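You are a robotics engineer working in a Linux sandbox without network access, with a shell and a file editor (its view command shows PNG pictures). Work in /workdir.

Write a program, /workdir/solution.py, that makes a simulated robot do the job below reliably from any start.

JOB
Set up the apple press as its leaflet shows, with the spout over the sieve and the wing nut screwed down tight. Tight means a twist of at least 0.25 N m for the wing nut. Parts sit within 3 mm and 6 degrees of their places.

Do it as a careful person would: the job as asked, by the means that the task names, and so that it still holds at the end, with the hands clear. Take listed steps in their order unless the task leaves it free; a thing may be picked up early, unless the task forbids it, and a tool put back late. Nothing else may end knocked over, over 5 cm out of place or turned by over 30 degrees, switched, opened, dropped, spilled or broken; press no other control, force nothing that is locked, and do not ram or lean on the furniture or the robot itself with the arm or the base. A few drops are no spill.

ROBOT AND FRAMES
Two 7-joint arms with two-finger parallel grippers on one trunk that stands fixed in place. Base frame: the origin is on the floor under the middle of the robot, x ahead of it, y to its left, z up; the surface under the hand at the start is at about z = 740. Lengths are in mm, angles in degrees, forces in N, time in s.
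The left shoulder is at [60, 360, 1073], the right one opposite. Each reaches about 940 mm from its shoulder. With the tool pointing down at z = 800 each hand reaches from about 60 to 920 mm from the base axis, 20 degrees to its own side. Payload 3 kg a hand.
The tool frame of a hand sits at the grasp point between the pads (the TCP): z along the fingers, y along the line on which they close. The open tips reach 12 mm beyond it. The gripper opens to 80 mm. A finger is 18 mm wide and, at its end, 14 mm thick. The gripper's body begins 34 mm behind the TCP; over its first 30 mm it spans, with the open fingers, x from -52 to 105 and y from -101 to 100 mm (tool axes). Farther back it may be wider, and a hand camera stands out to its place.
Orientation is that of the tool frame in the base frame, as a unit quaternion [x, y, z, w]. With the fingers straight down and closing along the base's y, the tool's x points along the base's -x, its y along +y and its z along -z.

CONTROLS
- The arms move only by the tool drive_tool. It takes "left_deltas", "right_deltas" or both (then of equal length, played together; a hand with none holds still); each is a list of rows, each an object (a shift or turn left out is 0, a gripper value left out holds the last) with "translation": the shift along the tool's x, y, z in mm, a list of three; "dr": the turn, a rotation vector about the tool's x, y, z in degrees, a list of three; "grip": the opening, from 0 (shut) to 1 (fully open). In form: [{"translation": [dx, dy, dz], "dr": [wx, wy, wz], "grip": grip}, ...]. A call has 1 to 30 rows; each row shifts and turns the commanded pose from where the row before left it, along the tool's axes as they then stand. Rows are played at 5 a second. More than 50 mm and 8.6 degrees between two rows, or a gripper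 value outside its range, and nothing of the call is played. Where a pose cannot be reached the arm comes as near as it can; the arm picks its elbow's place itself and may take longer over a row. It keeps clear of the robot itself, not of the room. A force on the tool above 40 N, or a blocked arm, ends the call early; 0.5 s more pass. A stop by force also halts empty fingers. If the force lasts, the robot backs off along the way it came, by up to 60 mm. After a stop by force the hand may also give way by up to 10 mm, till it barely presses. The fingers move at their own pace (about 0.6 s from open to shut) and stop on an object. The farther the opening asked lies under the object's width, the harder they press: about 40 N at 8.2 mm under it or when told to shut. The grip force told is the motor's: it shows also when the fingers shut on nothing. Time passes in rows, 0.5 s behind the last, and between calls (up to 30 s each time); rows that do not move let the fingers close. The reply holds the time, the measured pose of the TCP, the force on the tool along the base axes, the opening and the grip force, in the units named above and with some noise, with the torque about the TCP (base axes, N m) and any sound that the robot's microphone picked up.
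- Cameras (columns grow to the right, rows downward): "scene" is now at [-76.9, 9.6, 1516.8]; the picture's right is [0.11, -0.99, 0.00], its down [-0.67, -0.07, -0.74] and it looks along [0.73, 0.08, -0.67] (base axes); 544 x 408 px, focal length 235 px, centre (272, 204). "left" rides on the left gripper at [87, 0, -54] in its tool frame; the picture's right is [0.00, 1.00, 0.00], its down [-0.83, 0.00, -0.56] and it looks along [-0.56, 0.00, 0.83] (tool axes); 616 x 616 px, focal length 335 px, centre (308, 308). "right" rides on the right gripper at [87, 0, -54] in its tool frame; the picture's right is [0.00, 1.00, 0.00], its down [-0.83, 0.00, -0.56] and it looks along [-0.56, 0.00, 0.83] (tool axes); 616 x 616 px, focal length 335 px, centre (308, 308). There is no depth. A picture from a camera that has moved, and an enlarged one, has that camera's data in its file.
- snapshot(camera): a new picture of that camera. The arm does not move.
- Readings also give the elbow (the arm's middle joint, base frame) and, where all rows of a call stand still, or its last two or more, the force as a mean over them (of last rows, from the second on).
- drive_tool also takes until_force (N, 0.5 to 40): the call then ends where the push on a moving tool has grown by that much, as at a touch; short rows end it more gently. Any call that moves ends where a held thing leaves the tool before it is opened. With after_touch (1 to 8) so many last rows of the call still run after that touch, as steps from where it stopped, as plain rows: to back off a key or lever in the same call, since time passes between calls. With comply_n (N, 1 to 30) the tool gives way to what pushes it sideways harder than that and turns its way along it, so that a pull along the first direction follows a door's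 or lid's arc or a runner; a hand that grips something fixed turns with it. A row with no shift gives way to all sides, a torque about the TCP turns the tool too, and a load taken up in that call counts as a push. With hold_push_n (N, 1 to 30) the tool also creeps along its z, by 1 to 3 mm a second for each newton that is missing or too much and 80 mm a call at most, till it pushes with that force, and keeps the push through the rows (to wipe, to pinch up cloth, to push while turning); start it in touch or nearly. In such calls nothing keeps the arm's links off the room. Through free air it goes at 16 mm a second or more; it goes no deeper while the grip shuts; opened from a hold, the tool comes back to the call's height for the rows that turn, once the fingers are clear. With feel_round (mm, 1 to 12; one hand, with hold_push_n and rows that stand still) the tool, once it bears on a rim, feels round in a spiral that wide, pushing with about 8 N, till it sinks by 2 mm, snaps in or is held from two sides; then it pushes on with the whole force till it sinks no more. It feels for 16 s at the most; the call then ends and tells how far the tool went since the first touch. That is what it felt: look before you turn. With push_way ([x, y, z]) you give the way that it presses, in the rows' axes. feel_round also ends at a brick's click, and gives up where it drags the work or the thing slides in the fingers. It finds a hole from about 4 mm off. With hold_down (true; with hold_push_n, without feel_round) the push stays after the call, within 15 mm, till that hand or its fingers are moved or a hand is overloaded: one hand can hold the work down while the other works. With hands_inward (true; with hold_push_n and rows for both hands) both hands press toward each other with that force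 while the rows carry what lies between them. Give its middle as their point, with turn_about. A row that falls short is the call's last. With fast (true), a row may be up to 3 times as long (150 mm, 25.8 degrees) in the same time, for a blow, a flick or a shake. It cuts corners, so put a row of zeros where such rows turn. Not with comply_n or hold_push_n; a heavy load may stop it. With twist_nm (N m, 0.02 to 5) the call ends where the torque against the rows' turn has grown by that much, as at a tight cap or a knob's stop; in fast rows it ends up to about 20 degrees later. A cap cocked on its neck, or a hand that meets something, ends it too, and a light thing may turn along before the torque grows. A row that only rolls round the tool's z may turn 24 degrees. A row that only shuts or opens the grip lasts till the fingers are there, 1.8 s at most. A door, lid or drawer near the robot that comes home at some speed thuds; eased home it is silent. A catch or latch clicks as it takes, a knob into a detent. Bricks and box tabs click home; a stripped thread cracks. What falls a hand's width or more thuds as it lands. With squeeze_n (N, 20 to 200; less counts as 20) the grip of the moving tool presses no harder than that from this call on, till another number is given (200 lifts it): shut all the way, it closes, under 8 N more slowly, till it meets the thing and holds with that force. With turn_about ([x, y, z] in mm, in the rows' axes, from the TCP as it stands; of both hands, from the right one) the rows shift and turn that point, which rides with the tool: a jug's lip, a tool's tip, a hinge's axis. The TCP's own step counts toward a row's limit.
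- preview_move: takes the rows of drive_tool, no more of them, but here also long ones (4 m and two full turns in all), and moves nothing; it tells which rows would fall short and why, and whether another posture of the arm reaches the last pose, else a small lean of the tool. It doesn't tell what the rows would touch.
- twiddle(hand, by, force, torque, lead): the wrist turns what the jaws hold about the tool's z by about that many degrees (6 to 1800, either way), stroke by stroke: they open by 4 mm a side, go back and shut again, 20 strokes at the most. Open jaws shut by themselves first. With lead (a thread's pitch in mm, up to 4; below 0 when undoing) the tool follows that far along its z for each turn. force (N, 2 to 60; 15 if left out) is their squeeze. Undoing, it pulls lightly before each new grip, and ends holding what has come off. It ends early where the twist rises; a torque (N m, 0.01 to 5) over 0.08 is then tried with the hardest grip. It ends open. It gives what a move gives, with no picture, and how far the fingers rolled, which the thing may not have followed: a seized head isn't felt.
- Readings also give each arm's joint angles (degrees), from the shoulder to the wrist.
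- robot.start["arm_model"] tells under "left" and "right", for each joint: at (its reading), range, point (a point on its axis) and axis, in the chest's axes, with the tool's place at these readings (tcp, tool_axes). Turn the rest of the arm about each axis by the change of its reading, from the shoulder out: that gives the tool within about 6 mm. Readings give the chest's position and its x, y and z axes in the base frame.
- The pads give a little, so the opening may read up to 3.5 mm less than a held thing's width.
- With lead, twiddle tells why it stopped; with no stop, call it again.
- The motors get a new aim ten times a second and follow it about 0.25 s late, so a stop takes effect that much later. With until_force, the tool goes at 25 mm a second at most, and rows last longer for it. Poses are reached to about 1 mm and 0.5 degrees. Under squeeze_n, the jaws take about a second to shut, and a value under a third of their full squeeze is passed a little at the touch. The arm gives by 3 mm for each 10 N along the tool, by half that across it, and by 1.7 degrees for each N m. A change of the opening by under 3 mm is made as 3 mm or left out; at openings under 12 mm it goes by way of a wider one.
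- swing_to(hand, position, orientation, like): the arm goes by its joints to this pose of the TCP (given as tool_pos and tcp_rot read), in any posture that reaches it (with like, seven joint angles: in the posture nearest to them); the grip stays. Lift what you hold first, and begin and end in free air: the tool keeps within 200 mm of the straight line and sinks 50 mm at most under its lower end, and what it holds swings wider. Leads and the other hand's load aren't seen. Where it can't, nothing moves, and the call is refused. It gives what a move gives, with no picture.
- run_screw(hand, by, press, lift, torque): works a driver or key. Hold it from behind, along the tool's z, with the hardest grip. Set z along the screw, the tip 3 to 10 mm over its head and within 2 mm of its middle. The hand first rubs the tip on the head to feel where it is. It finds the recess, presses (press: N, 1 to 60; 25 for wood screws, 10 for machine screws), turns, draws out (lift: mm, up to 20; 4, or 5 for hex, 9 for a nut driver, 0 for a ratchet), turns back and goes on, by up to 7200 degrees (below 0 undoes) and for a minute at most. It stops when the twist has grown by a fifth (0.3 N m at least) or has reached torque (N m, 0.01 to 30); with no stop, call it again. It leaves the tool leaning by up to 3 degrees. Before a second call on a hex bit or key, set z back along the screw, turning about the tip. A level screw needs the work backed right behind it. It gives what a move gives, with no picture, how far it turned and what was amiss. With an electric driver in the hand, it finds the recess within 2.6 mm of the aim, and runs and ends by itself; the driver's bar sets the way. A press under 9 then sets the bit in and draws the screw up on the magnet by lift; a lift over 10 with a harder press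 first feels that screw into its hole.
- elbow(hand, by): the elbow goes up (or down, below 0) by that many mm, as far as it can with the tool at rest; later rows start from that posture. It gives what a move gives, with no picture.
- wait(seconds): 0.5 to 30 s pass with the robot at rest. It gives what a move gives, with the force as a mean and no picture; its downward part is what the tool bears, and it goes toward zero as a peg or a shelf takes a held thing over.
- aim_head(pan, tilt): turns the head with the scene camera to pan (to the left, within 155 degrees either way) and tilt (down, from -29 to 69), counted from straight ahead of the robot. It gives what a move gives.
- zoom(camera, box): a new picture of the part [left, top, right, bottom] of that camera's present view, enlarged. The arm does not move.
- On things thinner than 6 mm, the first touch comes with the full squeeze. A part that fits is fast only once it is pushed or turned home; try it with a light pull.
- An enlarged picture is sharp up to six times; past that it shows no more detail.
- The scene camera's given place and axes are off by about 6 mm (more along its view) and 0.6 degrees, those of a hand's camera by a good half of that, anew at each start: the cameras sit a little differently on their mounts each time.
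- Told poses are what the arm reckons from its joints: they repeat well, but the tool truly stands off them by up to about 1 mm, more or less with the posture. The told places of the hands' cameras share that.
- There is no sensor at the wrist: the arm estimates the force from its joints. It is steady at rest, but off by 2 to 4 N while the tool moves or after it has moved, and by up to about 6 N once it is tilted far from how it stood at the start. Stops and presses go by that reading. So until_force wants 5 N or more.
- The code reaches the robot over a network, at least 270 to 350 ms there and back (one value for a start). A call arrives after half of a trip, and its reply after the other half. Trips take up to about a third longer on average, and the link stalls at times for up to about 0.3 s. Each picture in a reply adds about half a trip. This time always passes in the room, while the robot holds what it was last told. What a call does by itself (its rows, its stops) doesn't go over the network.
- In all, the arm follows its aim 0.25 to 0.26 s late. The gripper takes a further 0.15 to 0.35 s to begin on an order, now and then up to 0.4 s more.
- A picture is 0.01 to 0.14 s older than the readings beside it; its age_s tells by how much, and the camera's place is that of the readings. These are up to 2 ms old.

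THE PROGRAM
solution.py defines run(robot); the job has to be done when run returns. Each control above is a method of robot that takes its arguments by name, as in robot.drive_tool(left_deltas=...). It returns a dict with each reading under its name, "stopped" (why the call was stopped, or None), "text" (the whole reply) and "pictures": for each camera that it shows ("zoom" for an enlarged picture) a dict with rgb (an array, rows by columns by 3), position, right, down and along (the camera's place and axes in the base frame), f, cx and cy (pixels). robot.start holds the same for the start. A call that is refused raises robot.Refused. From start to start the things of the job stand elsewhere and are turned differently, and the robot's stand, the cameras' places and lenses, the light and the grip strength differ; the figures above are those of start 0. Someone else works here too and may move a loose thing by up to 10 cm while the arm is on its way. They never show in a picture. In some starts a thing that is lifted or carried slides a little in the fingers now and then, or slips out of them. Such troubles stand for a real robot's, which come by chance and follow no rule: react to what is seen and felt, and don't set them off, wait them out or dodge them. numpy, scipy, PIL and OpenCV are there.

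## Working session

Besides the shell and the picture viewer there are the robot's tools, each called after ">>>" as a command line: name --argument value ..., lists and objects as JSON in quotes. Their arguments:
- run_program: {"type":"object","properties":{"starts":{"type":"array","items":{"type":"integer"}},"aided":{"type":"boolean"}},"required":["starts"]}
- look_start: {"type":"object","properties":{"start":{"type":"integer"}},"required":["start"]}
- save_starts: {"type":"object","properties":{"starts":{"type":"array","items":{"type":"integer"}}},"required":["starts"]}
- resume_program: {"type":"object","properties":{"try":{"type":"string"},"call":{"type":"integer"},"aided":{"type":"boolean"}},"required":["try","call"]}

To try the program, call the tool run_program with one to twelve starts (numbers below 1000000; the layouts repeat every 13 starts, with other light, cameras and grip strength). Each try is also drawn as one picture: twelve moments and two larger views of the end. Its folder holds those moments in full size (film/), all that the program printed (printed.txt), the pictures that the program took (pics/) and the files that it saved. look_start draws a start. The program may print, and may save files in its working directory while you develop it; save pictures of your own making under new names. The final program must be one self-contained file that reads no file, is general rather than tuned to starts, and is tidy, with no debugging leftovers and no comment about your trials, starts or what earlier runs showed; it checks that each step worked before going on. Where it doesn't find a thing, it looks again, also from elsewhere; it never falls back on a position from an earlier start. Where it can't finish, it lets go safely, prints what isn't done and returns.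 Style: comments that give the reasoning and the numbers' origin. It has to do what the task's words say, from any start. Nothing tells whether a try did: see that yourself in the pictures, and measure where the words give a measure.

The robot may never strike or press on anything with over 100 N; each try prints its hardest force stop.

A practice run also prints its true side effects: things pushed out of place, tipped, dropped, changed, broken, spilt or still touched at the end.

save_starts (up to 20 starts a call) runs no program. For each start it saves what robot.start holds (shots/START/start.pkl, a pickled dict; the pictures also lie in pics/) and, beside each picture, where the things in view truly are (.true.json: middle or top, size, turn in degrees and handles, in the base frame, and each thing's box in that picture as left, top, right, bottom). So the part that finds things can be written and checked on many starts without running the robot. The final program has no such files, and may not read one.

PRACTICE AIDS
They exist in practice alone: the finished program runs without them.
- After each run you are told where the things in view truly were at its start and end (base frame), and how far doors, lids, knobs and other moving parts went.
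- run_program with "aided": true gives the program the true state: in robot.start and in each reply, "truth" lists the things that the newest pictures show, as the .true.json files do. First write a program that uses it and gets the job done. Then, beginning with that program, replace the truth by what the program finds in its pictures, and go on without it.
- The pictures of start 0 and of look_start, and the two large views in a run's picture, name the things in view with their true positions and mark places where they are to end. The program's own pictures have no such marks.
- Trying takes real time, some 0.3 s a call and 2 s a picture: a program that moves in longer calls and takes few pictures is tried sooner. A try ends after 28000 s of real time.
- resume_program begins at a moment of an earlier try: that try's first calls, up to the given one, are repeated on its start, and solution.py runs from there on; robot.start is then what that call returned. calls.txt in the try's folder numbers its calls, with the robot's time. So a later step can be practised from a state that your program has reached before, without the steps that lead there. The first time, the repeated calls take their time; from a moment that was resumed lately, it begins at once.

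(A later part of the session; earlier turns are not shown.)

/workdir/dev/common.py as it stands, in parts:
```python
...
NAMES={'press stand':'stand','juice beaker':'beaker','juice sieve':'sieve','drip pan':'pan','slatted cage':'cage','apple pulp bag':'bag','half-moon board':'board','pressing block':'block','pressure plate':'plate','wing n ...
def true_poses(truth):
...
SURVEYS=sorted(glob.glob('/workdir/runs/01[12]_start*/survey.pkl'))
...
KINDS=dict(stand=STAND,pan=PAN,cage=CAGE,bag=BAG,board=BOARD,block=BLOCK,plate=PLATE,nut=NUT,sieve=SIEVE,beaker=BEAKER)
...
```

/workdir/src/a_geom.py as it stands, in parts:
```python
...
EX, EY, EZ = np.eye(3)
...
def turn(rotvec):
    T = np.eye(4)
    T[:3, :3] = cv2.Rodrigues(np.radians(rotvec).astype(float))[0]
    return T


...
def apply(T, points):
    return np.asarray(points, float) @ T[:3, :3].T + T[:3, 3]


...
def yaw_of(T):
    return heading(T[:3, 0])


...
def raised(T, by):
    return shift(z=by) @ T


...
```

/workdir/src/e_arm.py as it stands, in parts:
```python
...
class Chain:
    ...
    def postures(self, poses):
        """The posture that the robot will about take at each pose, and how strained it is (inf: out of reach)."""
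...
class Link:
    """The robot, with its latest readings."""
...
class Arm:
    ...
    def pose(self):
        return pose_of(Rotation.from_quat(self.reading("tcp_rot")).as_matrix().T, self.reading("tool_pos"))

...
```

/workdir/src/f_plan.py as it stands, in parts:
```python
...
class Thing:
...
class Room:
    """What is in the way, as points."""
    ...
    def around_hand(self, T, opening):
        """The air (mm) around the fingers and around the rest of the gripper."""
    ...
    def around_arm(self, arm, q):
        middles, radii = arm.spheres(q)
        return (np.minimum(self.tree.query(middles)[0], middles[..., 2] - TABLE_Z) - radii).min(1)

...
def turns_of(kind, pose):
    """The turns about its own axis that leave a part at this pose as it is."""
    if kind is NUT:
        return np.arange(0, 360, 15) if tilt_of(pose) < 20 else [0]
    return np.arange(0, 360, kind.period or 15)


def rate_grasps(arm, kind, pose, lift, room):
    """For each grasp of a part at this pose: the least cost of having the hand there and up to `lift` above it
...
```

```bash
cd /workdir && cat src/e_arm.py src/f_plan.py
```

```text
# ======================================================================================
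# The arms.
# ======================================================================================
DOWN = pose_of([-EX, EY, -EZ])  # the tool with its fingers straight down, closing along y
CAMERA = pose_of([EY, (-0.8269, 0, -0.5624), (-0.5624, 0, 0.8269)], (86.6, 0, -53.5))  # as told, in the tool's frame
FULL_OPENING = 80.0


def hand_boxes(opening):
    """The gripper as boxes (low and high corner) in the tool's frame: the task's figures, refined by pictures."""
    boxes = [((-19, -101, -50), (19, 101, -34)), ((-25, -101, -75), (25, 101, -50)),  # the body, wider farther back
             ((-31, -101, -108), (31, 101, -75)), ((-53, -17, -87), (-18, 17, -46)),  # and the box on its side
             ((74, -14, -86), (110, 14, -49)), ((18, -7, -86), (74, 7, -56))]  # the camera and its stalk
    for sign in (1, -1):  # each finger: its end, and the root that slants outward
        for half_width, inner, outer, z0, z1 in ((8.75, 0, 14, -6, 12), (10.5, 1, 20, -20, -6), (10.5, 1, 26, -34, -20)):
            y0, y1 = sorted((sign * (opening / 2 + inner), sign * (opening / 2 + outer)))
            boxes.append(((-half_width, y0, z0), (half_width, y1, z1)))
    return np.array(boxes, float)


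def hand_view(picture, tool, mount, opening):
    """The view of a hand camera.  Its own fingers and the body's lower end hide a part of it."""
    boxes = hand_boxes(opening)[[0, 6, 7, 8, 9, 10, 11]] + [[-0.8], [0.8]]
    return View(picture, tool @ mount, [apply(tool, grid(*box.T)) for box in boxes])


class Chain:
    """An arm's joints, for many postures at once."""

    def __init__(self, model, chest):
        self.told = np.array(model["at"], float)
        self.low, self.high = np.array(model["range"], float).T
        self.points = apply(chest, model["point"])
        self.axes = unit(np.array(model["axis"]) @ chest[:3, :3].T)
        self.tool = chest @ pose_of(model["tool_axes"], model["tcp"])

    def forward(self, q):
        """Each joint's point and axis, and the tool's pose."""
        angles = np.radians(q - self.told)[:, :, None, None]
        T, points, axes = np.tile(SAME, (len(q), 1, 1)), [], []
        for k, (point, axis) in enumerate(zip(self.points, self.axes)):
            points.append(T[:, :3, :3] @ point + T[:, :3, 3])
            axes.append(T[:, :3, :3] @ axis)
            K = np.array([[0, -axis[2], axis[1]], [axis[2], 0, -axis[0]], [-axis[1], axis[0], 0]])
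            joint = np.tile(SAME, (len(q), 1, 1))
            joint[:, :3, :3] += np.sin(angles[:, k]) * K + (1 - np.cos(angles[:, k])) * (K @ K)
            joint[:, :3, 3] = point - joint[:, :3, :3] @ point
            T = T @ joint
        return np.stack(points, 1), np.stack(axes, 1), T @ self.tool

    def solve(self, poses, q, rounds):
        """Damped least squares from the postures q on, with a weak pull toward the elbow standing up.
        The last joint is left unbounded.  Returns the postures and how far (mm) each still falls short."""
        lever = 250.0  # mm that weigh as much as a radian
        for _ in range(rounds + 1):
            points, axes, tool = self.forward(q)
            error = np.c_[(poses - tool)[:, :3, 3] / lever, np.radians(rotvec_of(poses @ inv(tool)))]
            J = np.concatenate([np.cross(axes, tool[:, None, :3, 3] - points) / lever, axes], 2)
            pull = -np.radians(q) * (0, 0, 0.1, 0, 0.05, 0, 0)
            rest = error - np.einsum("nji,nj->ni", J, pull)
            step = pull + (J @ np.linalg.solve(J.transpose(0, 2, 1) @ J + 1e-3 * np.eye(6), rest[..., None]))[..., 0]
            q = q + np.degrees(step * np.minimum(1, 0.4 / np.maximum(np.abs(step).max(1, keepdims=True), 1e-9)))
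            q[:, :6] = np.clip(q[:, :6], self.low[:6] + 3, self.high[:6] - 3)
        return q, norm(error) * lever

    def postures(self, poses):
        """The posture that the robot will about take at each pose, and how strained it is (inf: out of reach)."""
        def heading_of(v):
            return np.degrees(np.arctan2(v[..., 1], v[..., 0]))

        # The search starts from the told posture, swung toward the pose and rolled like it.
        q = np.tile(self.told, (len(poses), 1))
        swing = heading_of(poses[:, :3, 3] - self.points[0]) - heading_of(self.tool[:3, 3] - self.points[0])
        q[:, 0] += swing * np.sign(self.axes[0, 2])
        quaternion = Rotation.from_matrix((poses @ inv(self.tool))[:, :3, :3]).as_quat()
        q[:, 6] += (2 * np.degrees(np.arctan2(quaternion[:, 2], quaternion[:, 3])) - swing) * np.sign(self.axes[6, 2])
        q, short = self.solve(poses, q, 22)
        middle = (self.low[6] + self.high[6]) / 2
        q[:, 6] = wrap(q[:, 6] - middle) + middle
        room = np.minimum(q - self.low, self.high - q)
        room[:, 3] = np.minimum(room[:, 3], q[:, 3] - 27)  # at 27 degrees the elbow is straight
        strain = (np.maximum(0, 1 - room / 40) ** 2).sum(1) * 2 + (q[:, 4] / 120) ** 2 + ((q[:, 6] - middle) / 400) ** 2
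        return q, np.where((short < 1.5) & (room.min(1) > 6) & (room[:, 6] > 12), strain, np.inf)


class Link:
    """The robot, with its latest readings."""

    def __init__(self, robot):
        self.robot = robot
        self.readings = dict(robot.start)

    def call(self, control, **arguments):
        reply = getattr(self.robot, control)(**arguments)
        self.readings.update(reply)
        return reply


class Arm:
    def __init__(self, link, side):
        self.link, self.side = link, side
        self.sign = 1 if side == "left" else -1
        start = link.robot.start
        self.chain = Chain(start["arm_model"][side], pose_of(start["chest axes"], start["chest position"]))
        self.shoulder = self.chain.points[0]
        self.mount = CAMERA

    def reading(self, name):
        return np.array(self.link.readings[f"{self.side}_{name}"], float)

    @property
    def pose(self):
        return pose_of(Rotation.from_quat(self.reading("tcp_rot")).as_matrix().T, self.reading("tool_pos"))

    @property
    def opening(self):
        return float(self.reading("opening"))

    def spheres(self, q):
        """The arm from the gripper's neck to the elbow as balls: their middles for each posture, and their radii.
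        The forearm's bar and the wrist's lobe stand out toward the robot's middle."""
        points, axes, tool = self.chain.forward(q)
        neck = [(0, 0, -150), (0, 0, -200), (0, 0, -245), (55, 0, -125), (-55, 0, -125)]
        wrist, back, inward = points[:, 4], self.sign * axes[:, 4], -self.sign * axes[:, 5]
        forearm = [(0, 0), (0, 75), (60, 85), (120, 80), (170, 10), (240, 0), (310, 0)]
        middles = [tool[:, :3, :3] @ p + tool[:, :3, 3] for p in neck]
        middles += [wrist + a * back + b * inward for a, b in forearm] + [points[:, 3]]
        return np.stack(middles, 1), np.array([48, 48, 48, 28, 28, 60, 58, 42, 42, 62, 62, 62, 78])

    def drive(self, poses, speed=45.0, spin=8.0, opening=None, rest=0, **options):
        """Goes through the poses, by at most speed mm and spin degrees a row, then stands still for rest rows.
        Returns why the robot stopped early, or None."""
        rows, last = [], self.pose
        for goal in poses:
            start, step = last, difference(goal, last)
            count = int(max(1, np.ceil(norm(step[:3]) / speed), np.ceil(norm(step[3:]) / spin)))
            for k in range(1, count + 1):
                here = nudged(start, step * k / count)
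                delta, last = inv(last) @ here, here
                rows.append({"translation": delta[:3, 3].tolist(), "dr": rotvec_of(delta).tolist()})
        rows += [{"translation": [0.0, 0.0, 0.0]} for _ in range(rest)]
        if opening is not None:
            rows[0]["grip"] = float(np.clip(opening / FULL_OPENING, 0, 1))
        for first in range(0, len(rows), 30):  # a call takes 30 rows
            stopped = self.link.call("drive_tool", **{f"{self.side}_deltas": rows[first:first + 30]}, **options)["stopped"]
            if stopped:
                return stopped
        return None


# ======================================================================================
# Grasps, the leaflet's steps, and the choice of hand, grasp and route.
# ======================================================================================
Grasp = namedtuple("Grasp", "pose width gap cost")  # the tool in the part's frame; gap: air beside each finger


def pinch(x, y, tips, angle, lean, width, cost=0.0, gap=5.0, floor=3.0):
    """A grasp from above with the pads' middle over (x, y) and the fingertips at the height `tips`, but their
    corners not under `floor`.  The camera is toward `angle`, and the hand leans away from it."""
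    T = turn((angle - 180) * EZ) @ turn(lean * EY) @ DOWN
    tips = max(tips, floor + 8.75 * abs(T[2, 0]))  # a finger is 17.5 wide and reaches 12 beyond the TCP
    T[:3, 3] = x - 3 * T[0, 2], y - 3 * T[1, 2], tips - 12 * T[2, 2]
    return Grasp(T, width, gap, cost + (lean / 60) ** 2)


def grasps_of(kind):
    """The ways to hold a part.  Beside the spindle only some leave room for the gripper's body (202 long, 38 thick):
    the planner finds out which.  Costly ones hold less well and serve to bring a part within reach."""
    leans, both = (-25, -15, 0, 15, 25, 35, 45), (0, 180)
    if kind is BEAKER:
        return [pinch(0, 0, 35, 0, lean, 56) for lean in leans]
    if kind is SIEVE:  # by the collar, above the beaker's rim
        return [pinch(0, 0, 19.5, 0, lean, 58) for lean in leans]
    if kind is PLATE:
        return [pinch(0, 0, 0, 0, lean, 30, floor=9) for lean in leans]
    if kind is CAGE:  # by the wall; the body has to lean past the spindle and still clear the rim
        return [pinch(58.8, side * -2, 69, side * 90, lean, 8, gap=7) for side in (1, -1) for lean in (42, 48)]
    if kind is PAN:  # by the spout, or by the rim between the lugs
        return ([pinch(89, 0, 0, angle, lean, 24, floor=2.5) for angle in both for lean in leans] +
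                [pinch(*arc(75.3, at, at, 1)[0], 0, at + side, lean, 3.3, 2.0, gap=6, floor=6)
                 for at in (70, 90, 110, 160, 180, 200, 250, 270, 290) for side in (90, -90) for lean in (0, 25, 45)])
    if kind is BAG:  # from the flat side to the round one, or else from the notch outward
        return ([pinch(x, 25.7, 56, angle, lean, 48, 0.01 * abs(x)) for x in (-27, -23, 23, 27) for angle in both for lean in leans] +
                [pinch(*arc(30.4, at, at, 1)[0], 55, at + side, lean, 43, 2.5, gap=3)
                 for at in (50, 70, 90, 110, 130) for side in (90, -90) for lean in (0, 25, 45)])
    if kind is BOARD:  # by the batten, across or end to end
        return ([pinch(x, 29.75, 0, angle, lean, 15.5, 0.01 * abs(x), floor=16.5)
                 for x in (-24, 0, 24) for angle in both for lean in leans] +
                [pinch(0, 29.75, 0, angle, lean, 68, 0.2, floor=16.5) for angle in (90, -90) for lean in leans])
    if kind is BLOCK:
        return [pinch(x, 0, 0, 0, lean, 20, 0.01 * abs(x), gap=4.5) for x in (-32, -26, 0, 26, 32) for lean in leans]
    # The nut lies on its side.  A wing is taken from its sloping lower edge to the corner opposite (19.4 degrees
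    # off the axis), which leaves the hole free.  An upright nut is taken by its hub.
    lying = [pinch(side * 30.7, 7.15, 6.5, angle + side * 19.4, lean, 27) for side in (1, -1) for angle in both for lean in leans]
    return ([grasp._replace(pose=inv(NUT.rest) @ grasp.pose) for grasp in lying] +
            [pinch(0, 0, 13, angle, 0, 30) for angle in both])


GRASPS = {kind.name: grasps_of(kind) for kind in PARTS}

# The leaflet's steps 2 to 11.  `places` are in the stand's frame; the heights add up from the parts' sizes.  `entry` is
# how far above its place a part is still clear of what it has to go into, `over` of everything.  A bag sinks 8 below
# the cage's rim, where no finger fits, and so slides the last `drop` by itself.
Step = namedtuple("Step", "kind places entry over drop")
STEPS = (
    Step(BEAKER, [shift(RING_X, 0, 18)], 11, 95, 0),
    Step(SIEVE, [shift(RING_X, 0, 50.5)], 23, 65, 0),
    Step(PAN, [flat_pose(0, 0, 80, 180)], 192, 215, 0),
    Step(CAGE, [shift(z=84)], 25, 212, 0),
    Step(BAG, [flat_pose(0, 0, 84, yaw) for yaw in (90, -90)], 86, 212, 32),
    Step(BOARD, [flat_pose(0, 0, 156, yaw) for yaw in (90, -90)], 20, 140, 0),
    Step(BLOCK, [shift(0, y, 188) for y in (23, -23)], 8, 108, 0),
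    Step(BLOCK, [flat_pose(x, 0, 208, 90) for x in (23, -23)], 8, 88, 0),
    Step(PLATE, [shift(z=228)], 44, 68, 0),
    Step(NUT, [shift(z=264)], 8, 32, 0),
)
LOOK_HEIGHT = 90.0  # from so far above its grasp, the hand's camera has a whole part in view


class Thing:
    def __init__(self, kind, pose):
        self.kind, self.pose, self.placed = kind, pose, False


class Room:
    """What is in the way, as points."""

    def __init__(self, points):
        self.points, self.tree = points, cKDTree(points)

    def around_hand(self, T, opening):
        """The air (mm) around the fingers and around the rest of the gripper."""
        boxes = hand_boxes(opening)
        near = self.points[self.tree.query_ball_point(apply(T, (15, 0, -50)), 175)]
        local = apply(inv(T), near)[:, None]
        air = norm(np.maximum(np.maximum(boxes[:, 0] - local, local - boxes[:, 1]), 0)).min(0, initial=60.0)
        lowest = (boxes * T[2, :3]).min(1).sum(1) + T[2, 3] - TABLE_Z
        air = np.minimum(air, lowest)
        return air[6:].min(), air[:6].min()

    def around_arm(self, arm, q):
        middles, radii = arm.spheres(q)
        return (np.minimum(self.tree.query(middles)[0], middles[..., 2] - TABLE_Z) - radii).min(1)

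    def around_points(self, points):
        return min(self.tree.query(points, distance_upper_bound=60)[0].min(), points[:, 2].min() - TABLE_Z)


def turns_of(kind, pose):
    """The turns about its own axis that leave a part at this pose as it is."""
    if kind is NUT:
        return np.arange(0, 360, 15) if tilt_of(pose) < 20 else [0]
    return np.arange(0, 360, kind.period or 15)


def rate_grasps(arm, kind, pose, lift, room):
    """For each grasp of a part at this pose: the least cost of having the hand there and up to `lift` above it
    (inf if it can't be had), and the part's pose, turned about its axis, at which that cost is met."""
    grasps = GRASPS[kind.name]
    turned = np.array([pose @ turn(angle * EZ) for angle in turns_of(kind, pose)])
    tools = (turned[None] @ np.array([grasp.pose for grasp in grasps])[:, None]).reshape(-1, 4, 4)
    q, strain = arm.chain.postures(np.concatenate([tools, raised(tools, lift)]))
    low, high = np.split(q, 2)
    air = np.min([room.around_arm(arm, low + wrap(high - low) * part) for part in (0, 0.5, 1)], 0)
    costs = np.maximum(*np.split(strain, 2)) + np.where(air < 10, np.inf, 2 * np.maximum(0, 1 - air / 50) ** 2)
    costs, tools = costs.reshape(len(grasps), -1), tools.reshape(len(grasps), -1, 4, 4)
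    best, best_pose = np.full(len(grasps), np.inf), [pose] * len(grasps)
    for i, grasp in enumerate(grasps):
        for j in np.argsort(costs[i]):
            if costs[i, j] >= best[i]:
                break
            fingers, body = np.inf, np.inf
            for height in [h for h in (0, 12, 30, 55, 85, 120, 160) if h < lift] + [lift]:
                fingers, body = np.minimum((fingers, body), room.around_hand(raised(tools[i, j], height), grasp.width + 2 * grasp.gap))
                if fingers < 0.8 or body < 3:
                    break
            else:
                cost = costs[i, j] + 2 * max(0, 1 - body / 16) ** 2 + max(0, 1 - fingers / 3) ** 2
                if cost < best[i]:
                    best[i], best_pose[i] = cost, turned[j]
    return best, best_pose


def sweep(A, B, laps):
    """Poses from A to B, a row apart.  What turns about the vertical does so the short way round, plus `laps`."""
    quaternion = Rotation.from_matrix((B @ inv(A))[:3, :3]).as_quat()
    twist = wrap(2 * np.degrees(np.arctan2(quaternion[2], quaternion[3]))) + 360 * laps
    swing, move = rotvec_of(turn(-twist * EZ) @ B @ inv(A)), B[:3, 3] - A[:3, 3]
    count = int(max(np.hypot(twist, norm(swing)) / 7.9, norm(move) / 40)) + 1
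    poses = []
    for part in np.arange(1, count + 1) / count:
        T = turn(part * twist * EZ) @ turn(part * swing) @ A
        T[:3, 3] = A[:3, 3] + part * move
        poses.append(T)
    return poses


def find_route(arm, start, q7, goal, opening, room, load=None):
    """Poses that take the hand up, across and down to the goal, or None.  The way across keeps 22 mm of air, since
    the arm lags and cuts corners.  `load` are the points of a held part in the tool's frame."""
    lowest = max(start[2, 3], goal[2, 3])
    heights = [lowest] + [z for z in TABLE_Z + np.array([130, 190, 260, 330, 400]) if z > lowest + 10]
    for pull, height in itertools.product((0, 130, 260), heights):
        A, B = raised(start, height - start[2, 3]), raised(goal, height - goal[2, 3])
        for laps in (0, -1, 1):
            across = sweep(A, B, laps)
            # A bow toward the shoulder gets round the spindle and keeps a leaning hand within reach.
            bow = pull * unit((arm.shoulder - (A + B)[:3, 3] / 2) * (1, 1, 0))
            if pull and len(across) < 20:
                across = [T for pair in zip([A] + across, across) for T in (nudged(pair[0], difference(*pair[::-1]) / 2), pair[1])]
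            across = [shift(*bow * np.sin(np.pi * (k + 1) / len(across))) @ T for k, T in enumerate(across)]
            up, down = sweep(start, A, 0), sweep(B, goal, 0)
            way = up + across + down
            q, strain = arm.chain.postures(np.array(way))
            q[:, 6] = np.unwrap(np.r_[q7, q[:, 6]], period=360)[1:]
            if q[:, 6].min() < arm.chain.low[6] + 8 or q[:, 6].max() > arm.chain.high[6] - 8:
                continue
            if np.isinf(strain[len(up):]).any() or np.abs(np.diff(q, axis=0)).max() > 40 or room.around_arm(arm, q).min() < 5:
                break
            if all(min(room.around_hand(T, opening)) > 22 and (load is None or room.around_points(apply(T, load)) > 22)
                   for T in [A] + across) and all(min(room.around_hand(T, opening)) > 0.5 for T in up[1:] + down):
                return way
            break
    return None
```

```bash
cd /workdir && cat dev/common.py dev/x_survey.py dev/t_det.py dev/t_plan.py dev/build.py dev/mont.py dev/t.py; ls runs; ls shots
```

```text
import sys; sys.path.insert(0,'/workdir/dev')
from build import source
exec(compile(source(),'src','exec'))
import pickle,glob,json,time
from PIL import Image
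np.set_printoptions(precision=2,suppress=True,linewidth=170)
def tile(L,out='/tmp/m.png',cols=3,size=None):
    if size: L=[cv2.resize(np.ascontiguousarray(i),(size,size*i.shape[0]//i.shape[1]),interpolation=cv2.INTER_AREA) for i in L]
    cols=min(cols,len(L)); h=max(i.shape[0] for i in L); w=max(i.shape[1] for i in L)
    W=np.zeros((h*((len(L)+cols-1)//cols),w*cols,3),np.uint8)
    for k,i in enumerate(L): W[h*(k//cols):h*(k//cols)+i.shape[0],w*(k%cols):w*(k%cols)+i.shape[1]]=i
    Image.fromarray(W).save(out)
def toolpose(r,h): return pose_of(Rotation.from_quat(r[h+'_tcp_rot']).as_matrix().T,r[h+'_tool_pos'])
NAMES={'press stand':'stand','juice beaker':'beaker','juice sieve':'sieve','drip pan':'pan','slatted cage':'cage','apple pulp bag':'bag','half-moon board':'board','pressing block':'block','pressure plate':'plate','wing nut':'nut'}
def true_poses(truth):
    out=[]
    for t in truth:
        n=NAMES.get(t['name']); 
        if not n: continue
        x,y,_=t['centre']; yaw=t['yaw']; z=t['foot_top_z'][0]
        T={'stand':flat_pose(x,y,z,yaw+90)@shift(30),'pan':flat_pose(x,y,z,yaw-90)@shift(-10.5),'bag':flat_pose(x,y,z,yaw)@shift(0,-27),'board':flat_pose(x,y,z,yaw)@shift(0,-27.3),
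           'nut':flat_pose(x,y,z+15,yaw-180)@turn(-90*EX)@shift(0,0,-20)}.get(n,flat_pose(x,y,z,yaw))
        out.append((n,T))
    return out
SURVEYS=sorted(glob.glob('/workdir/runs/01[12]_start*/survey.pkl'))
def draw(view,things,rgb,scale=1):
    im=cv2.resize(np.ascontiguousarray(rgb),None,fx=scale,fy=scale,interpolation=cv2.INTER_CUBIC)
    for sh,T in things:
        P,n,w,d=outline(sh,T,view,[t for t in things if t[1] is not T])
        for p,ww in zip((view.project(P)+.5)*scale-.5,w): cv2.circle(im,tuple((p*16).astype(int)),14,(0,255,255) if ww==1 else (255,0,255),-1,cv2.LINE_AA,4)
    return im[::-1,::-1]
def told_tool(p): return pose_of([p['right'],p['down'],p['along']],p['position'])@inv(CAMERA)
KINDS=dict(stand=STAND,pan=PAN,cage=CAGE,bag=BAG,board=BOARD,block=BLOCK,plate=PLATE,nut=NUT,sieve=SIEVE,beaker=BEAKER)
def perr(kind,T,tp):
    d=min((difference(T,X) for n,X in tp if KINDS[n] is kind),key=lambda d:norm(d[:3])); 
    return np.r_[d[:2],wrap(d[5],kind.period) if kind.period else 0]
import pickle
def aim(target,head,elev,dist,flip=False):
    R=turn(head*EZ)@(turn((elev-55.8)*EY)@DOWN if not flip else turn(180*EZ)@turn((180-elev-55.8)*EY)@DOWN)
    cam=R@CAMERA
    return shift(*(np.array(target)-cam[:3,2]*dist-cam[:3,3]))@R
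def run(robot):
    link=Link(robot); arms=[Arm(link,s) for s in ('left','right')]
    truth=robot.start['truth']; log=[]
    st=[t for t in truth if t['name']=='press stand'][0]['centre']
    def go(a,T,tag,pic=True):
        P=a.pose; d=difference(T,P); 
        # unwind through the middle of the last joint's range
        y0,y1=[a.sign*yaw_of(X@inv(DOWN)) for X in (P,T)]
        y0,y1=[wrap(y+60)-60 for y in (y0,y1)]
        tw=a.sign*(y1-y0); R1=turn(-tw*EZ)@T; dr=rotvec_of(R1@inv(P)); way=[]
        for k in np.linspace(0,1,int(max(abs(tw)/7.5,norm(d[:3])/44,norm(dr)/3))+2)[1:]:
            X=turn(k*tw*EZ)@turn(k*dr)@P; X[:3,3]=P[:3,3]+k*d[:3]; way.append(X)
        q0=a.reading('joint angles')
        s=a.drive(way,speed=49,spin=8.5,rest=2)
        if s: print(tag,s)
        r={k:v for k,v in link.readings.items() if k not in('pictures','truth','arm_model')}
        p=link.call('snapshot',camera=a.side)['pictures'][a.side] if pic else None
        log.append(dict(side=a.side,tag=tag,pic=p,r=r,T=T,way=way,q0=q0))
    for a in arms: a.drive([shift(0,0,1110-a.pose[2,3])@a.pose])
    for a in arms: go(a,flat_pose(450,a.sign*400,1110,0)@DOWN,'home',False)
    for a in arms:
        g=a.sign
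        for box in ([90,400,200,510],[416,400,526,510]):
            log.append(dict(side=a.side,tag='finger',pic=link.call('zoom',camera=a.side,box=box)['pictures']['zoom'],r={k:v for k,v in link.readings.items() if k not in('pictures','truth','arm_model')}))
        go(a,aim((700,g*420,740),0,75,450),'survey')
        go(a,aim((700,g*120,740),-g*15,75,450),'survey')
        c=np.array([st[0],st[1],800.])
        go(a,aim(c,g*40,70,360),'stand')
        go(a,aim(c,-g*20,56,380),'stand')
        go(a,aim(c,-g*90,60,380),'stand')
        go(a,aim(c,-g*140,80,360),'stand')
        go(a,aim((800,g*100,740),g*20,90,450,True),'survey')
        go(a,aim((830,g*400,740),g*20,90,450,True),'survey')
        go(a,flat_pose(450,a.sign*400,1110,0)@DOWN,'home',False)
    pickle.dump((truth,log,{k:v for k,v in robot.start.items() if k!='pictures'}),open('survey.pkl','wb'))
    print(link.readings['clock'])
exec(open('/workdir/dev/common.py').read())
CAL=pickle.load(open('/tmp/cal.pkl','rb'))
for f in SURVEYS[int(sys.argv[1])::int(sys.argv[2])]:
    truth,log,start=pickle.load(open(f,'rb')); tp=true_poses(truth)
    L=[e for e in log if e['tag'] in('survey','stand')]
    views=[hand_view(e['pic'],shift(*CAL[f,e['side']][2])@told_tool(e['pic']),CAL[f,e['side']][0],80) for e in L]
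    views=[v for v,e in zip(views,L) if e['tag']=='survey']
    known=[(STAND.shape,CAL[f,'left'][1])]; t=time.time(); s=''; top=table_map(views)
    for kind in PARTS:
        r=detect(kind,views,top,known,kind.count); known+=[(kind.shape,T) for T in r]
        e=np.array([perr(kind,T,tp) for T in r]).reshape(-1,3); sc=np.r_[DBG[-1][1],0,0,0,0,0]
        bad=len(r)<kind.count or np.abs(e).max()>2.5
        s+=f" {kind.name.split()[-1]} {sc[kind.count-1]:.2f}/{sc[kind.count]:.2f}"+(f" !!{e.round(1).tolist()}" if bad else '')
    print(f[-13:-11],s,round(time.time()-t,1),flush=True)
exec(open('/workdir/dev/common.py').read())
CAL=pickle.load(open('/tmp/cal.pkl','rb'))
class R: pass
IM=[]
for f in SURVEYS[int(sys.argv[1])::int(sys.argv[2])]:
    truth,log,start=pickle.load(open(f,'rb')); tp=true_poses(truth)
    r=R(); r.start=start; link=Link(r); arms=[Arm(link,s) for s in('left','right')]
    L=[e for e in log if e['tag'] in('survey','stand')]
    views=[hand_view(e['pic'],shift(*CAL[f,e['side']][2])@told_tool(e['pic']),CAL[f,e['side']][0],80) for e in L]
    top=table_map(views); things=[Thing(KINDS[n],T) for n,T in tp]; t0=time.time()
    cl=clutter(views,top,[(t.kind.shape,t.pose) for t in things]); tc=time.time()-t0
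    pickle.dump((top,cl),open(f[:-4]+'_clutter.pkl','wb'))
    im=np.dstack([top*60]*3).astype(np.uint8).copy()
    for p in cl[np.argsort(cl[:,2])]: cv2.circle(im,(int((p[1]+800)/4),int((p[0]-360)/4)),2,(255,int((p[2]-740)*.8),0),-1)
    for t in things:
        for p in apply(t.pose,t.kind.shape.skin): im[int((p[0]-360)/4),int((p[1]+800)/4)]=(0,200,255)
    IM.append(im[::-1,::-1])
    S=[t for t in things if t.kind is STAND][0].pose; s=''
    def room(w=None): return Room(np.vstack([cl]+[apply(t.pose,t.kind.shape.skin) for t in things if t is not w]))
    for st in STEPS:
        places=list(st.places)
        while places:
            opts=[]; rm=room(); cand=[t for t in things if t.kind is st.kind and not t.placed]; G=GRASPS[st.kind.name]; gc=np.array([g.cost for g in G])
            for a in arms:
                pk=[rate_grasps(a,st.kind,t.pose,LOOK_HEIGHT,rm) for t in cand]
                pl=[rate_grasps(a,st.kind,raised(S@P,st.drop),st.over-st.drop,rm) for P in places]
                for (t,x),(k,y) in itertools.product(zip(cand,pk),enumerate(pl)):
                    c=x[0]+y[0]+gc; i=c.argmin(); opts.append((c[i],t,k,a,i,x,y))
            c,t,k,a,i,x,y=min(opts,key=lambda o:o[0])
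            if np.isinf(c): s+=f" {st.kind.name.split()[-1]}:NONE(pick {min((o[5][0]+gc).min() for o in opts):.1f} place {min((o[6][0]+gc).min() for o in opts):.1f})"
            else:
                A=raised(x[1][i]@G[i].pose,40); B=raised(y[1][i]@G[i].pose,st.over-st.drop)
                w=find_route(a,A,a.chain.postures(A[None])[0][0,6],B,G[i].width,room(t),apply(inv(G[i].pose),st.kind.shape.skin[::4]))
                s+=f" {st.kind.name.split()[-1][:4]}:{a.side[0]}{i}/{c:.1f}/{len(w) if w else 'NOROUTE'}"
            t.placed=True; t.pose=S@places.pop(k)
    print(f[-13:-11],s,round(tc,1),round(time.time()-t0),flush=True)
tile(IM,f'/tmp/m{sys.argv[1]}.png',cols=4)
import sys,glob
def source(names=None):
    fs=sorted(glob.glob('/workdir/src/*.py'))
    if names: fs=[f for f in fs if f.split('/')[-1][0] in names]
    return ''.join(open(f).read() for f in fs)
if __name__=='__main__':
    s=source()
    for t in sys.argv[1:]: s+='\n'+open(t).read()
    open('/workdir/solution.py','w').write(s.rstrip()+'\n')
import sys
from PIL import Image, ImageDraw
def mont(files,out,cols=3,size=None,rot=0):
    ims=[Image.open(f).convert('RGB').rotate(rot) for f in files]
    if size: ims=[i.resize((size,int(size*i.height/i.width)),Image.LANCZOS) for i in ims]
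    w=max(i.width for i in ims);h=max(i.height for i in ims)
    W=Image.new('RGB',(w*min(cols,len(ims)),h*((len(ims)+cols-1)//cols)))
    for k,i in enumerate(ims):
        ImageDraw.Draw(i).text((3,3),files[k].split('/')[-1],fill=(255,255,0))
        W.paste(i,(w*(k%cols),h*(k//cols)))
    W.save(out)
if __name__=='__main__':
    cols,size,rot=map(int,sys.argv[1:4])
    mont(sys.argv[4:],'/tmp/m.png',cols,size or None,rot)
exec(open('/workdir/dev/common.py').read())
CAL=pickle.load(open('/tmp/cal.pkl','rb'))
IM=[]
for f in SURVEYS[:2]:
    truth,log,start=pickle.load(open(f,'rb')); tp=true_poses(truth)
    L=[e for e in log if e['tag'] in('survey',)]
    views=[hand_view(e['pic'],shift(*CAL[f,e['side']][2])@told_tool(e['pic']),CAL[f,e['side']][0],80) for e in L]
    for n,T in tp:
        if n in('cage','bag'):
            k=KINDS[n]; g=best_views(k,T,views,())[:3]; X,sh=locate(k,T,g,4,9)
            print(n,perr(k,X,tp),sh,colour_share(k,X,g),[perr(k,P,tp) for P in likely_places(k,views,3)])
            v=g[0]; u,w=(v.project(X[:3,3]+30*EZ)*3).astype(int); im=draw(v,[(k.shape,X)],L[views.index(v)]['pic']['rgb'],3)[::-1,::-1]
            IM.append(im[max(0,w-250):w+250,max(0,u-250):u+250])
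tile(IM)
002_start0
003_start3
004_start0
005_start0
006_start0
007_start0
009_start0
009_start1
009_start2
009_start3
010_start0
011_start0
011_start1
011_start3
012_start10
012_start12
012_start15
012_start20
012_start22
012_start24
012_start31
012_start4
012_start6
012_start8
0
1
10
11
12
13
14
15
16
17
18
19
2
20
21
22
23
24
25
26
3
32
39
4
5
52
6
7
8
9
```

View /workdir/start0/pics/000_scene.png

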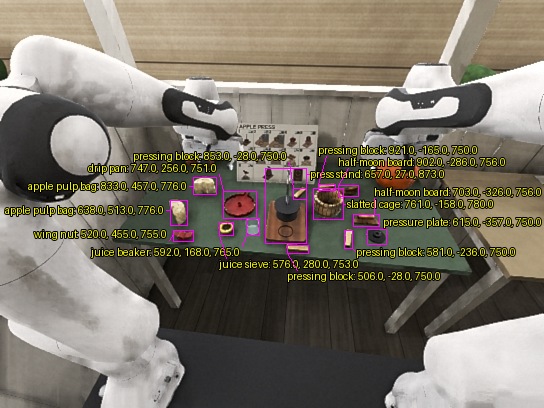

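```bash
cd /workdir && ls pics runs/002_start0 runs/002_start0/pics runs/003_start3/pics runs/010_start0 | head -120; cat shots/0/pics/000_scene.true.json | head -80
```

```text
pics:

runs/002_start0:
calls.txt
film
film.png
pics
printed.txt
solution.py

runs/002_start0/pics:
000_left.json
000_left.png
000_right.json
000_right.png
000_scene.json
000_scene.png
001_zoom.json
001_zoom.png
002_zoom.json
002_zoom.png
003_zoom.json
003_zoom.png

runs/003_start3/pics:
000_left.json
000_left.png
000_right.json
000_right.png
000_scene.json
000_scene.png

runs/010_start0:
calls.txt
film
film.png
log.txt
pics
printed.txt
solution.py
{"time_s": 0.0, "things": [{"name": "press stand", "centre": [657.0, 27.0, 873.0], "size": [170.0, 240.0, 266.0], "yaw": -89.0, "tilt": 0, "foot_top_z": [740.0, 1006.0], "box": [265, 168, 306, 243]}, {"name": "juice beaker", "centre": [592.0, 168.0, 765.0], "size": [56.0, 56.0, 50.0], "yaw": -175.0, "tilt": 0, "foot_top_z": [740.0, 790.0], "box": [246, 218, 259, 235]}, {"name": "juice sieve", "centre": [576.0, 280.0, 753.0], "size": [58.0, 58.0, 27.0], "yaw": -87.0, "tilt": 0, "foot_top_z": [740.0, 767.0], "box": [219, 222, 233, 235]}, {"name": "drip pan", "centre": [747.0, 256.0, 751.0], "size": [154.0, 175.0, 22.0], "yaw": 79.0, "tilt": 0, "foot_top_z": [740.0, 762.0], "box": [223, 191, 256, 218]}, {"name": "slatted cage", "centre": [761.0, -158.0, 780.0], "size": [126.0, 126.0, 80.0], "yaw": -16.0, "tilt": 0, "foot_top_z": [740.0, 820.0], "box": [313, 188, 343, 219]}, {"name": "apple pulp bag", "centre": [638.0, 513.0, 776.0], "size": [105.0, 51.0, 72.0], "yaw": -144.0, "tilt": 0, "foot_top_z": [740.0, 812.0], "box": [170, 200, 187, 225]}, {"name": "half-moon board", "centre": [703.0, -326.0, 756.0], "size": [108.0, 53.0, 32.0], "yaw": -89.0, "tilt":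 0, "foot_top_z": [740.0, 772.0], "box": [353, 214, 379, 226]}, {"name": "apple pulp bag", "centre": [833.0, 457.0, 776.0], "size": [105.0, 51.0, 72.0], "yaw": -78.0, "tilt": 0, "foot_top_z": [740.0, 812.0], "box": [193, 177, 216, 194]}, {"name": "half-moon board", "centre": [902.0, -286.0, 756.0], "size": [108.0, 53.0, 32.0], "yaw": 115.0, "tilt": 0, "foot_top_z": [740.0, 772.0], "box": [338, 185, 358, 196]}, {"name": "pressing block", "centre": [506.0, -28.0, 750.0], "size": [84.0, 20.0, 20.0], "yaw": 89.0, "tilt": 0, "foot_top_z": [740.0, 760.0], "box": [287, 245, 308, 253]}, {"name": "pressing block", "centre": [853.0, -28.0, 750.0], "size": [84.0, 20.0, 20.0], "yaw": -32.0, "tilt": 0, "foot_top_z": [740.0, 760.0], "box": [293, 188, 306, 199]}, {"name": "pressing block", "centre": [581.0, -236.0, 750.0], "size": [84.0, 20.0, 20.0], "yaw": -11.0, "tilt": 0, "foot_top_z": [740.0, 760.0], "box": [344, 230, 352, 248]}, {"name": "pressing block", "centre": [921.0, -165.0, 750.0], "size": [84.0, 20.0, 20.0], "yaw": 107.0, "tilt": 0, "foot_top_z": [740.0, 760.0], "box": [318, 184, 335, 190]}, {"name": "pressure plate", "centre": [615.0, -357.0, 750.0], "size": [76.0, 74.0, 20.0], "yaw": 101.0, "tilt": 0, "foot_top_z": [740.0, 760.0], "box": [367, 229, 386, 244]}, {"name": "wing nut", "centre": [520.0, 455.0, 755.0], "size": [80.0, 30.0, 40.0], "yaw": 87.0, "tilt": 90, "foot_top_z": [740.0, 770.0], "box": [173, 230, 193, 241]}]}
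```

```bash
cd /workdir && python3 dev/mont.py 3 0 0 runs/002_start0/pics/00[123]_zoom.png; ls runs/004_start0/pics runs/005_start0/pics runs/006_start0/pics runs/007_start0/pics | head -80
```

```text
runs/004_start0/pics:
000_left.json
000_left.png
000_right.json
000_right.png
000_scene.json
000_scene.png
003_right.json
003_right.png
004_zoom.json
004_zoom.png
005_zoom.json
005_zoom.png
006_zoom.json
006_zoom.png
008_zoom.json
008_zoom.png
009_zoom.json
009_zoom.png
010_zoom.json
010_zoom.png

runs/005_start0/pics:
000_left.json
000_left.png
000_right.json
000_right.png
000_scene.json
000_scene.png
005_right.json
005_right.png
006_zoom.json
006_zoom.png
007_zoom.json
007_zoom.png
008_zoom.json
008_zoom.png
009_zoom.json
009_zoom.png
010_zoom.json
010_zoom.png
011_zoom.json
011_zoom.png

runs/006_start0/pics:
000_left.json
000_left.png
000_right.json
000_right.png
000_scene.json
000_scene.png
005_left.json
005_left.png
006_zoom.json
006_zoom.png
008_left.json
008_left.png
009_zoom.json
009_zoom.png
012_left.json
012_left.png
013_zoom.json
013_zoom.png
018_left.json
018_left.png
019_zoom.json
019_zoom.png
023_left.json
023_left.png
024_zoom.json
024_zoom.png

runs/007_start0/pics:
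000_left.json
000_left.png
000_right.json
000_right.png
000_scene.json
000_scene.png
002_left.json
```

View /tmp/m.png

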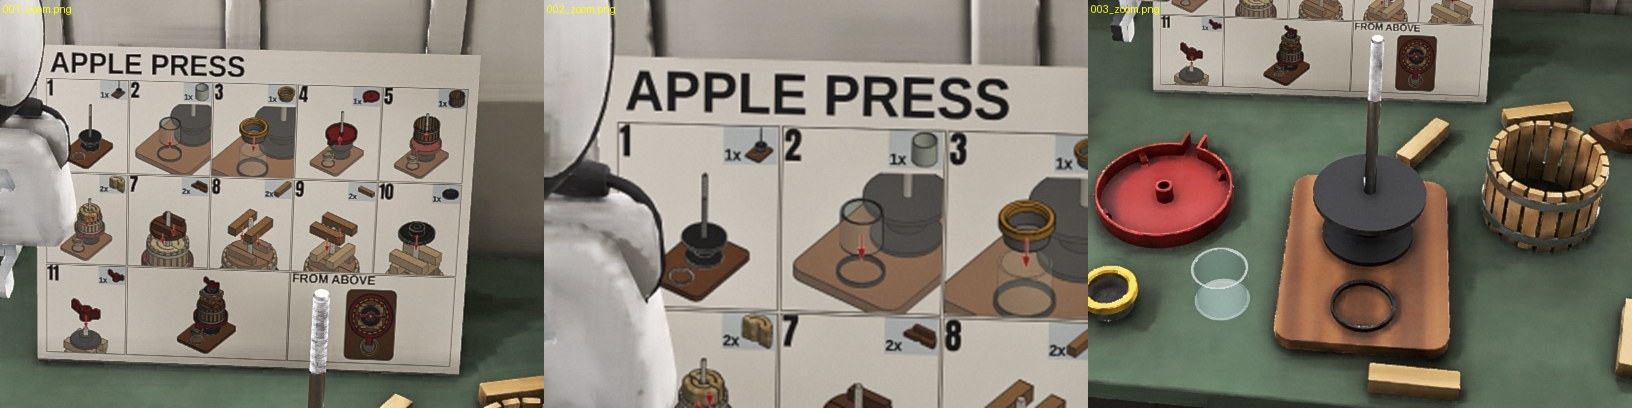

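```bash
cd /workdir && cat > dev/t.py <<'EOF'
exec(open('/workdir/dev/common.py').read())
class R: pass
for f in SURVEYS:
    truth,log,start=pickle.load(open(f,'rb')); tp=true_poses(truth)
    r=R(); r.start=start; link=Link(r); arms=[Arm(link,s) for s in('left','right')]
    top,cl=pickle.load(open(f[:-4]+'_clutter.pkl','rb'))
    things=[Thing(KINDS[n],T) for n,T in tp]
    S=[t for t in things if t.kind is STAND][0]
    for t in things:
        if t.kind is STAND or t.pose[0,3]<770: continue
        order=[s.kind.name for s in STEPS]
        later=[u for u in things if u.kind is STAND or order.index(u.kind.name)>=order.index(t.kind.name)]
        rm=Room(np.vstack([cl]+[apply(u.pose,u.kind.shape.skin) for u in later]))
        c=[rate_grasps(a,t.kind,t.pose,LOOK_HEIGHT,rm)[0].min() for a in arms]
        if min(c)<3: continue
        print(f[-13:-11],t.kind.name,t.pose[:2,3],round(yaw_of(t.pose)),'stand',S.pose[:2,3],np.round(c,1))
        for a in arms:
            G=GRASPS[t.kind.name]
            tools=np.array([t.pose@turn(an*EZ)@g.pose for g in G for an in turns_of(t.kind,t.pose)]); gs=[g for g in G for an in turns_of(t.kind,t.pose)]
            q,st=a.chain.postures(tools); q2,st2=a.chain.postures(raised(tools,90)); ok=np.isfinite(st)&np.isfinite(st2)
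            air=rm.around_arm(a,q); h=np.array([rm.around_hand(T,g.width+2*g.gap) for T,g in zip(tools,gs)])
            print('   ',a.side,'reach',np.isfinite(st).sum(),ok.sum(),'armair',air[ok].max() if ok.any() else None,'hand',[(round(air[i]),)+tuple(h[i].round().tolist()) for i in np.where(ok)[0][::max(1,ok.sum()//6)]])
EOF
OMP_NUM_THREADS=1 python3 dev/t.py
```

```text
t0 block [853. -28.] -32 stand [687.    27.52] [inf inf]
    left reach 10 10 armair -18.263884966674382 hand [(-25, 3.0, 1.0), (-18, 3.0, 0.0), (-31, 3.0, 0.0), (-29, 3.0, 6.0), (-19, 3.0, 3.0), (-34, 3.0, 0.0), (-33, 3.0, 9.0), (-36, 3.0, 1.0), (-29, 3.0, 0.0), (-25, 3.0, 0.0)]
    right reach 3 3 armair -18.5515153130562 hand [(-19, 3.0, 0.0), (-22, 3.0, 0.0), (-22, 3.0, 0.0)]
t0 block [ 921. -165.] 107 stand [687.    27.52] [inf inf]
    left reach 0 0 armair None hand []
    right reach 0 0 armair None hand []
t3 pulp bag [896.26 425.76] -98 stand [595. 120.] [inf inf]
    left reach 2 2 armair 78.20906156551497 hand [(78, 0.0, 17.0), (71, 0.0, 2.0)]
    right reach 0 0 armair None hand []
20 block [823.  34.] 6 stand [636.    53.48] [inf inf]
    left reach 26 26 armair -12.045457083542011 hand [(-18, 3.0, 5.0), (-32, 3.0, 0.0), (-27, 3.0, 7.0), (-12, 3.0, 0.0), (-35, 3.0, 0.0), (-45, 3.0, 0.0), (-47, 3.0, 0.0)]
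    right reach 17 17 armair -13.869504446319041 hand [(-46, 3.0, 19.0), (-18, 3.0, 7.0), (-50, 3.0, 15.0), (-19, 3.0, 7.0), (-41, 3.0, 0.0), (-17, 3.0, 15.0), (-20, 3.0, 0.0), (-52, 3.0, 0.0), (-46, 3.0, 0.0)]
t4 block [815.  38.] -83 stand [685.  90.] [inf inf]
    left reach 18 18 armair 6.95472807064192 hand [(-40, 1.0, 0.0), (-40, 1.0, 0.0), (-30, 3.0, 0.0), (-13, 3.0, 0.0), (-29, 3.0, 0.0), (-36, 2.0, 0.0)]
    right reach 0 0 armair None hand []
t6 block [790.  81.] -24 stand [624.98 105.05] [inf inf]
    left reach 36 36 armair 5.177074511663847 hand [(-19, 3.0, 0.0), (-23, 3.0, 0.0), (-19, 3.0, 0.0), (-21, 3.0, 0.0), (-4, 3.0, 0.0), (-29, 3.0, 0.0)]
    right reach 4 4 armair -22.445463170856215 hand [(-23, 3.0, 0.0), (-23, 3.0, 0.0), (-23, 3.0, 0.0), (-22, 3.0, 0.0)]
```

```bash
cd /workdir && cat > dev/t.py <<'EOF'
exec(open('/workdir/dev/common.py').read())
for s in sorted(map(int,os.listdir('shots')),key=lambda s:(s%13,s)) if (os:=__import__('os')) else 0:
    t=json.load(open(f'shots/{s}/pics/000_scene.true.json'))['things']
    st=[x for x in t if x['name']=='press stand'][0]
    far=sorted([(round(min(np.hypot(x['centre'][0]-60,x['centre'][1]-g*360) for g in(1,-1))),NAMES[x['name']],x['centre'][:2],x['yaw']) for x in t if x['name'] in NAMES])[::-1]
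    print(s%13,s,len(t),st['centre'][:2],st['yaw'],[f for f in far if f[0]>785])
EOF
OMP_NUM_THREADS=1 python3 dev/t.py
```

```text
0 0 15 [657.0, 27.0] -89.0 [(883, 'block', [921.0, -165.0], 107.0), (860, 'block', [853.0, -28.0], -32.0), (845, 'board', [902.0, -286.0], 115.0)]
0 13 15 [657.0, 26.0] -89.0 [(883, 'block', [921.0, -165.0], 107.0), (860, 'block', [853.0, -28.0], -32.0), (844, 'board', [901.0, -286.0], 115.0)]
0 26 15 [657.0, 26.0] -89.0 [(883, 'block', [921.0, -165.0], 107.0), (860, 'block', [853.0, -28.0], -32.0), (844, 'board', [901.0, -286.0], 115.0)]
0 39 15 [657.0, 27.0] -89.0 [(883, 'block', [921.0, -165.0], 107.0), (860, 'block', [853.0, -28.0], -32.0), (845, 'board', [902.0, -286.0], 115.0)]
0 52 15 [657.0, 26.0] -89.0 [(883, 'block', [921.0, -165.0], 107.0), (860, 'block', [853.0, -28.0], -32.0), (844, 'board', [901.0, -286.0], 115.0)]
1 1 16 [580.0, 90.0] -96.0 [(793, 'cage', [839.0, -210.0], -39.0)]
1 14 15 [580.0, 90.0] -96.0 [(793, 'cage', [839.0, -210.0], -39.0)]
2 2 15 [594.0, 8.0] -92.0 []
2 15 15 [594.0, 8.0] -92.0 []
3 3 15 [625.0, 120.0] 90.0 [(865, 'bag', [923.0, 422.0], -98.0), (813, 'block', [853.0, -183.0], -44.0), (802, 'board', [836.0, 156.0], 29.0), (786, 'cage', [783.0, -52.0], -93.0)]
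3 16 15 [625.0, 120.0] 90.0 [(865, 'bag', [923.0, 422.0], -98.0), (813, 'block', [853.0, -183.0], -44.0), (802, 'board', [836.0, 156.0], 29.0), (786, 'cage', [783.0, -52.0], -93.0)]
4 4 15 [655.0, 90.0] -90.0 [(845, 'bag', [896.0, 482.0], -177.0), (821, 'block', [815.0, 38.0], -83.0)]
4 17 15 [655.0, 90.0] -90.0 [(844, 'bag', [895.0, 483.0], -177.0), (820, 'block', [815.0, 39.0], -83.0)]
5 5 15 [648.0, 49.0] -105.0 [(888, 'cage', [879.0, -17.0], 169.0), (851, 'board', [903.0, -246.0], -54.0), (824, 'nut', [880.0, 436.0], 64.0)]
5 18 16 [648.0, 49.0] -105.0 [(888, 'cage', [879.0, -17.0], 169.0), (851, 'board', [903.0, -246.0], -54.0), (824, 'nut', [880.0, 436.0], 64.0)]
6 6 15 [595.0, 104.0] -88.0 [(898, 'bag', [958.0, 343.0], 2.0)]
6 19 15 [595.0, 104.0] -88.0 [(898, 'bag', [958.0, 343.0], 2.0)]
6 32 15 [595.0, 104.0] -88.0 [(898, 'bag', [958.0, 343.0], 2.0)]
7 7 16 [606.0, 54.0] -91.0 [(830, 'block', [823.0, 34.0], 6.0)]
7 20 15 [606.0, 54.0] -91.0 [(830, 'block', [823.0, 34.0], 6.0)]
8 8 15 [619.0, 42.0] -91.0 [(844, 'cage', [850.0, -63.0], -73.0), (820, 'board', [877.0, -289.0], 126.0), (815, 'bag', [871.0, 443.0], 109.0)]
8 21 15 [619.0, 42.0] -91.0 [(844, 'cage', [850.0, -63.0], -73.0), (820, 'board', [877.0, -289.0], 126.0), (815, 'bag', [871.0, 443.0], 109.0)]
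9 9 15 [594.0, 63.0] -96.0 [(788, 'board', [842.0, -261.0], 34.0)]
9 22 15 [594.0, 63.0] -96.0 [(788, 'board', [842.0, -260.0], 34.0)]
10 10 16 [577.0, 53.0] -86.0 []
10 23 15 [577.0, 53.0] -86.0 []
11 11 16 [666.0, 90.0] -90.0 [(807, 'bag', [860.0, 468.0], 163.0)]
11 24 15 [666.0, 89.0] -90.0 [(808, 'bag', [861.0, 468.0], 163.0)]
12 12 16 [641.0, -30.0] 94.0 [(807, 'board', [867.0, -362.0], 79.0)]
12 25 15 [641.0, -30.0] 94.0 [(807, 'board', [867.0, -362.0], 79.0)]
```

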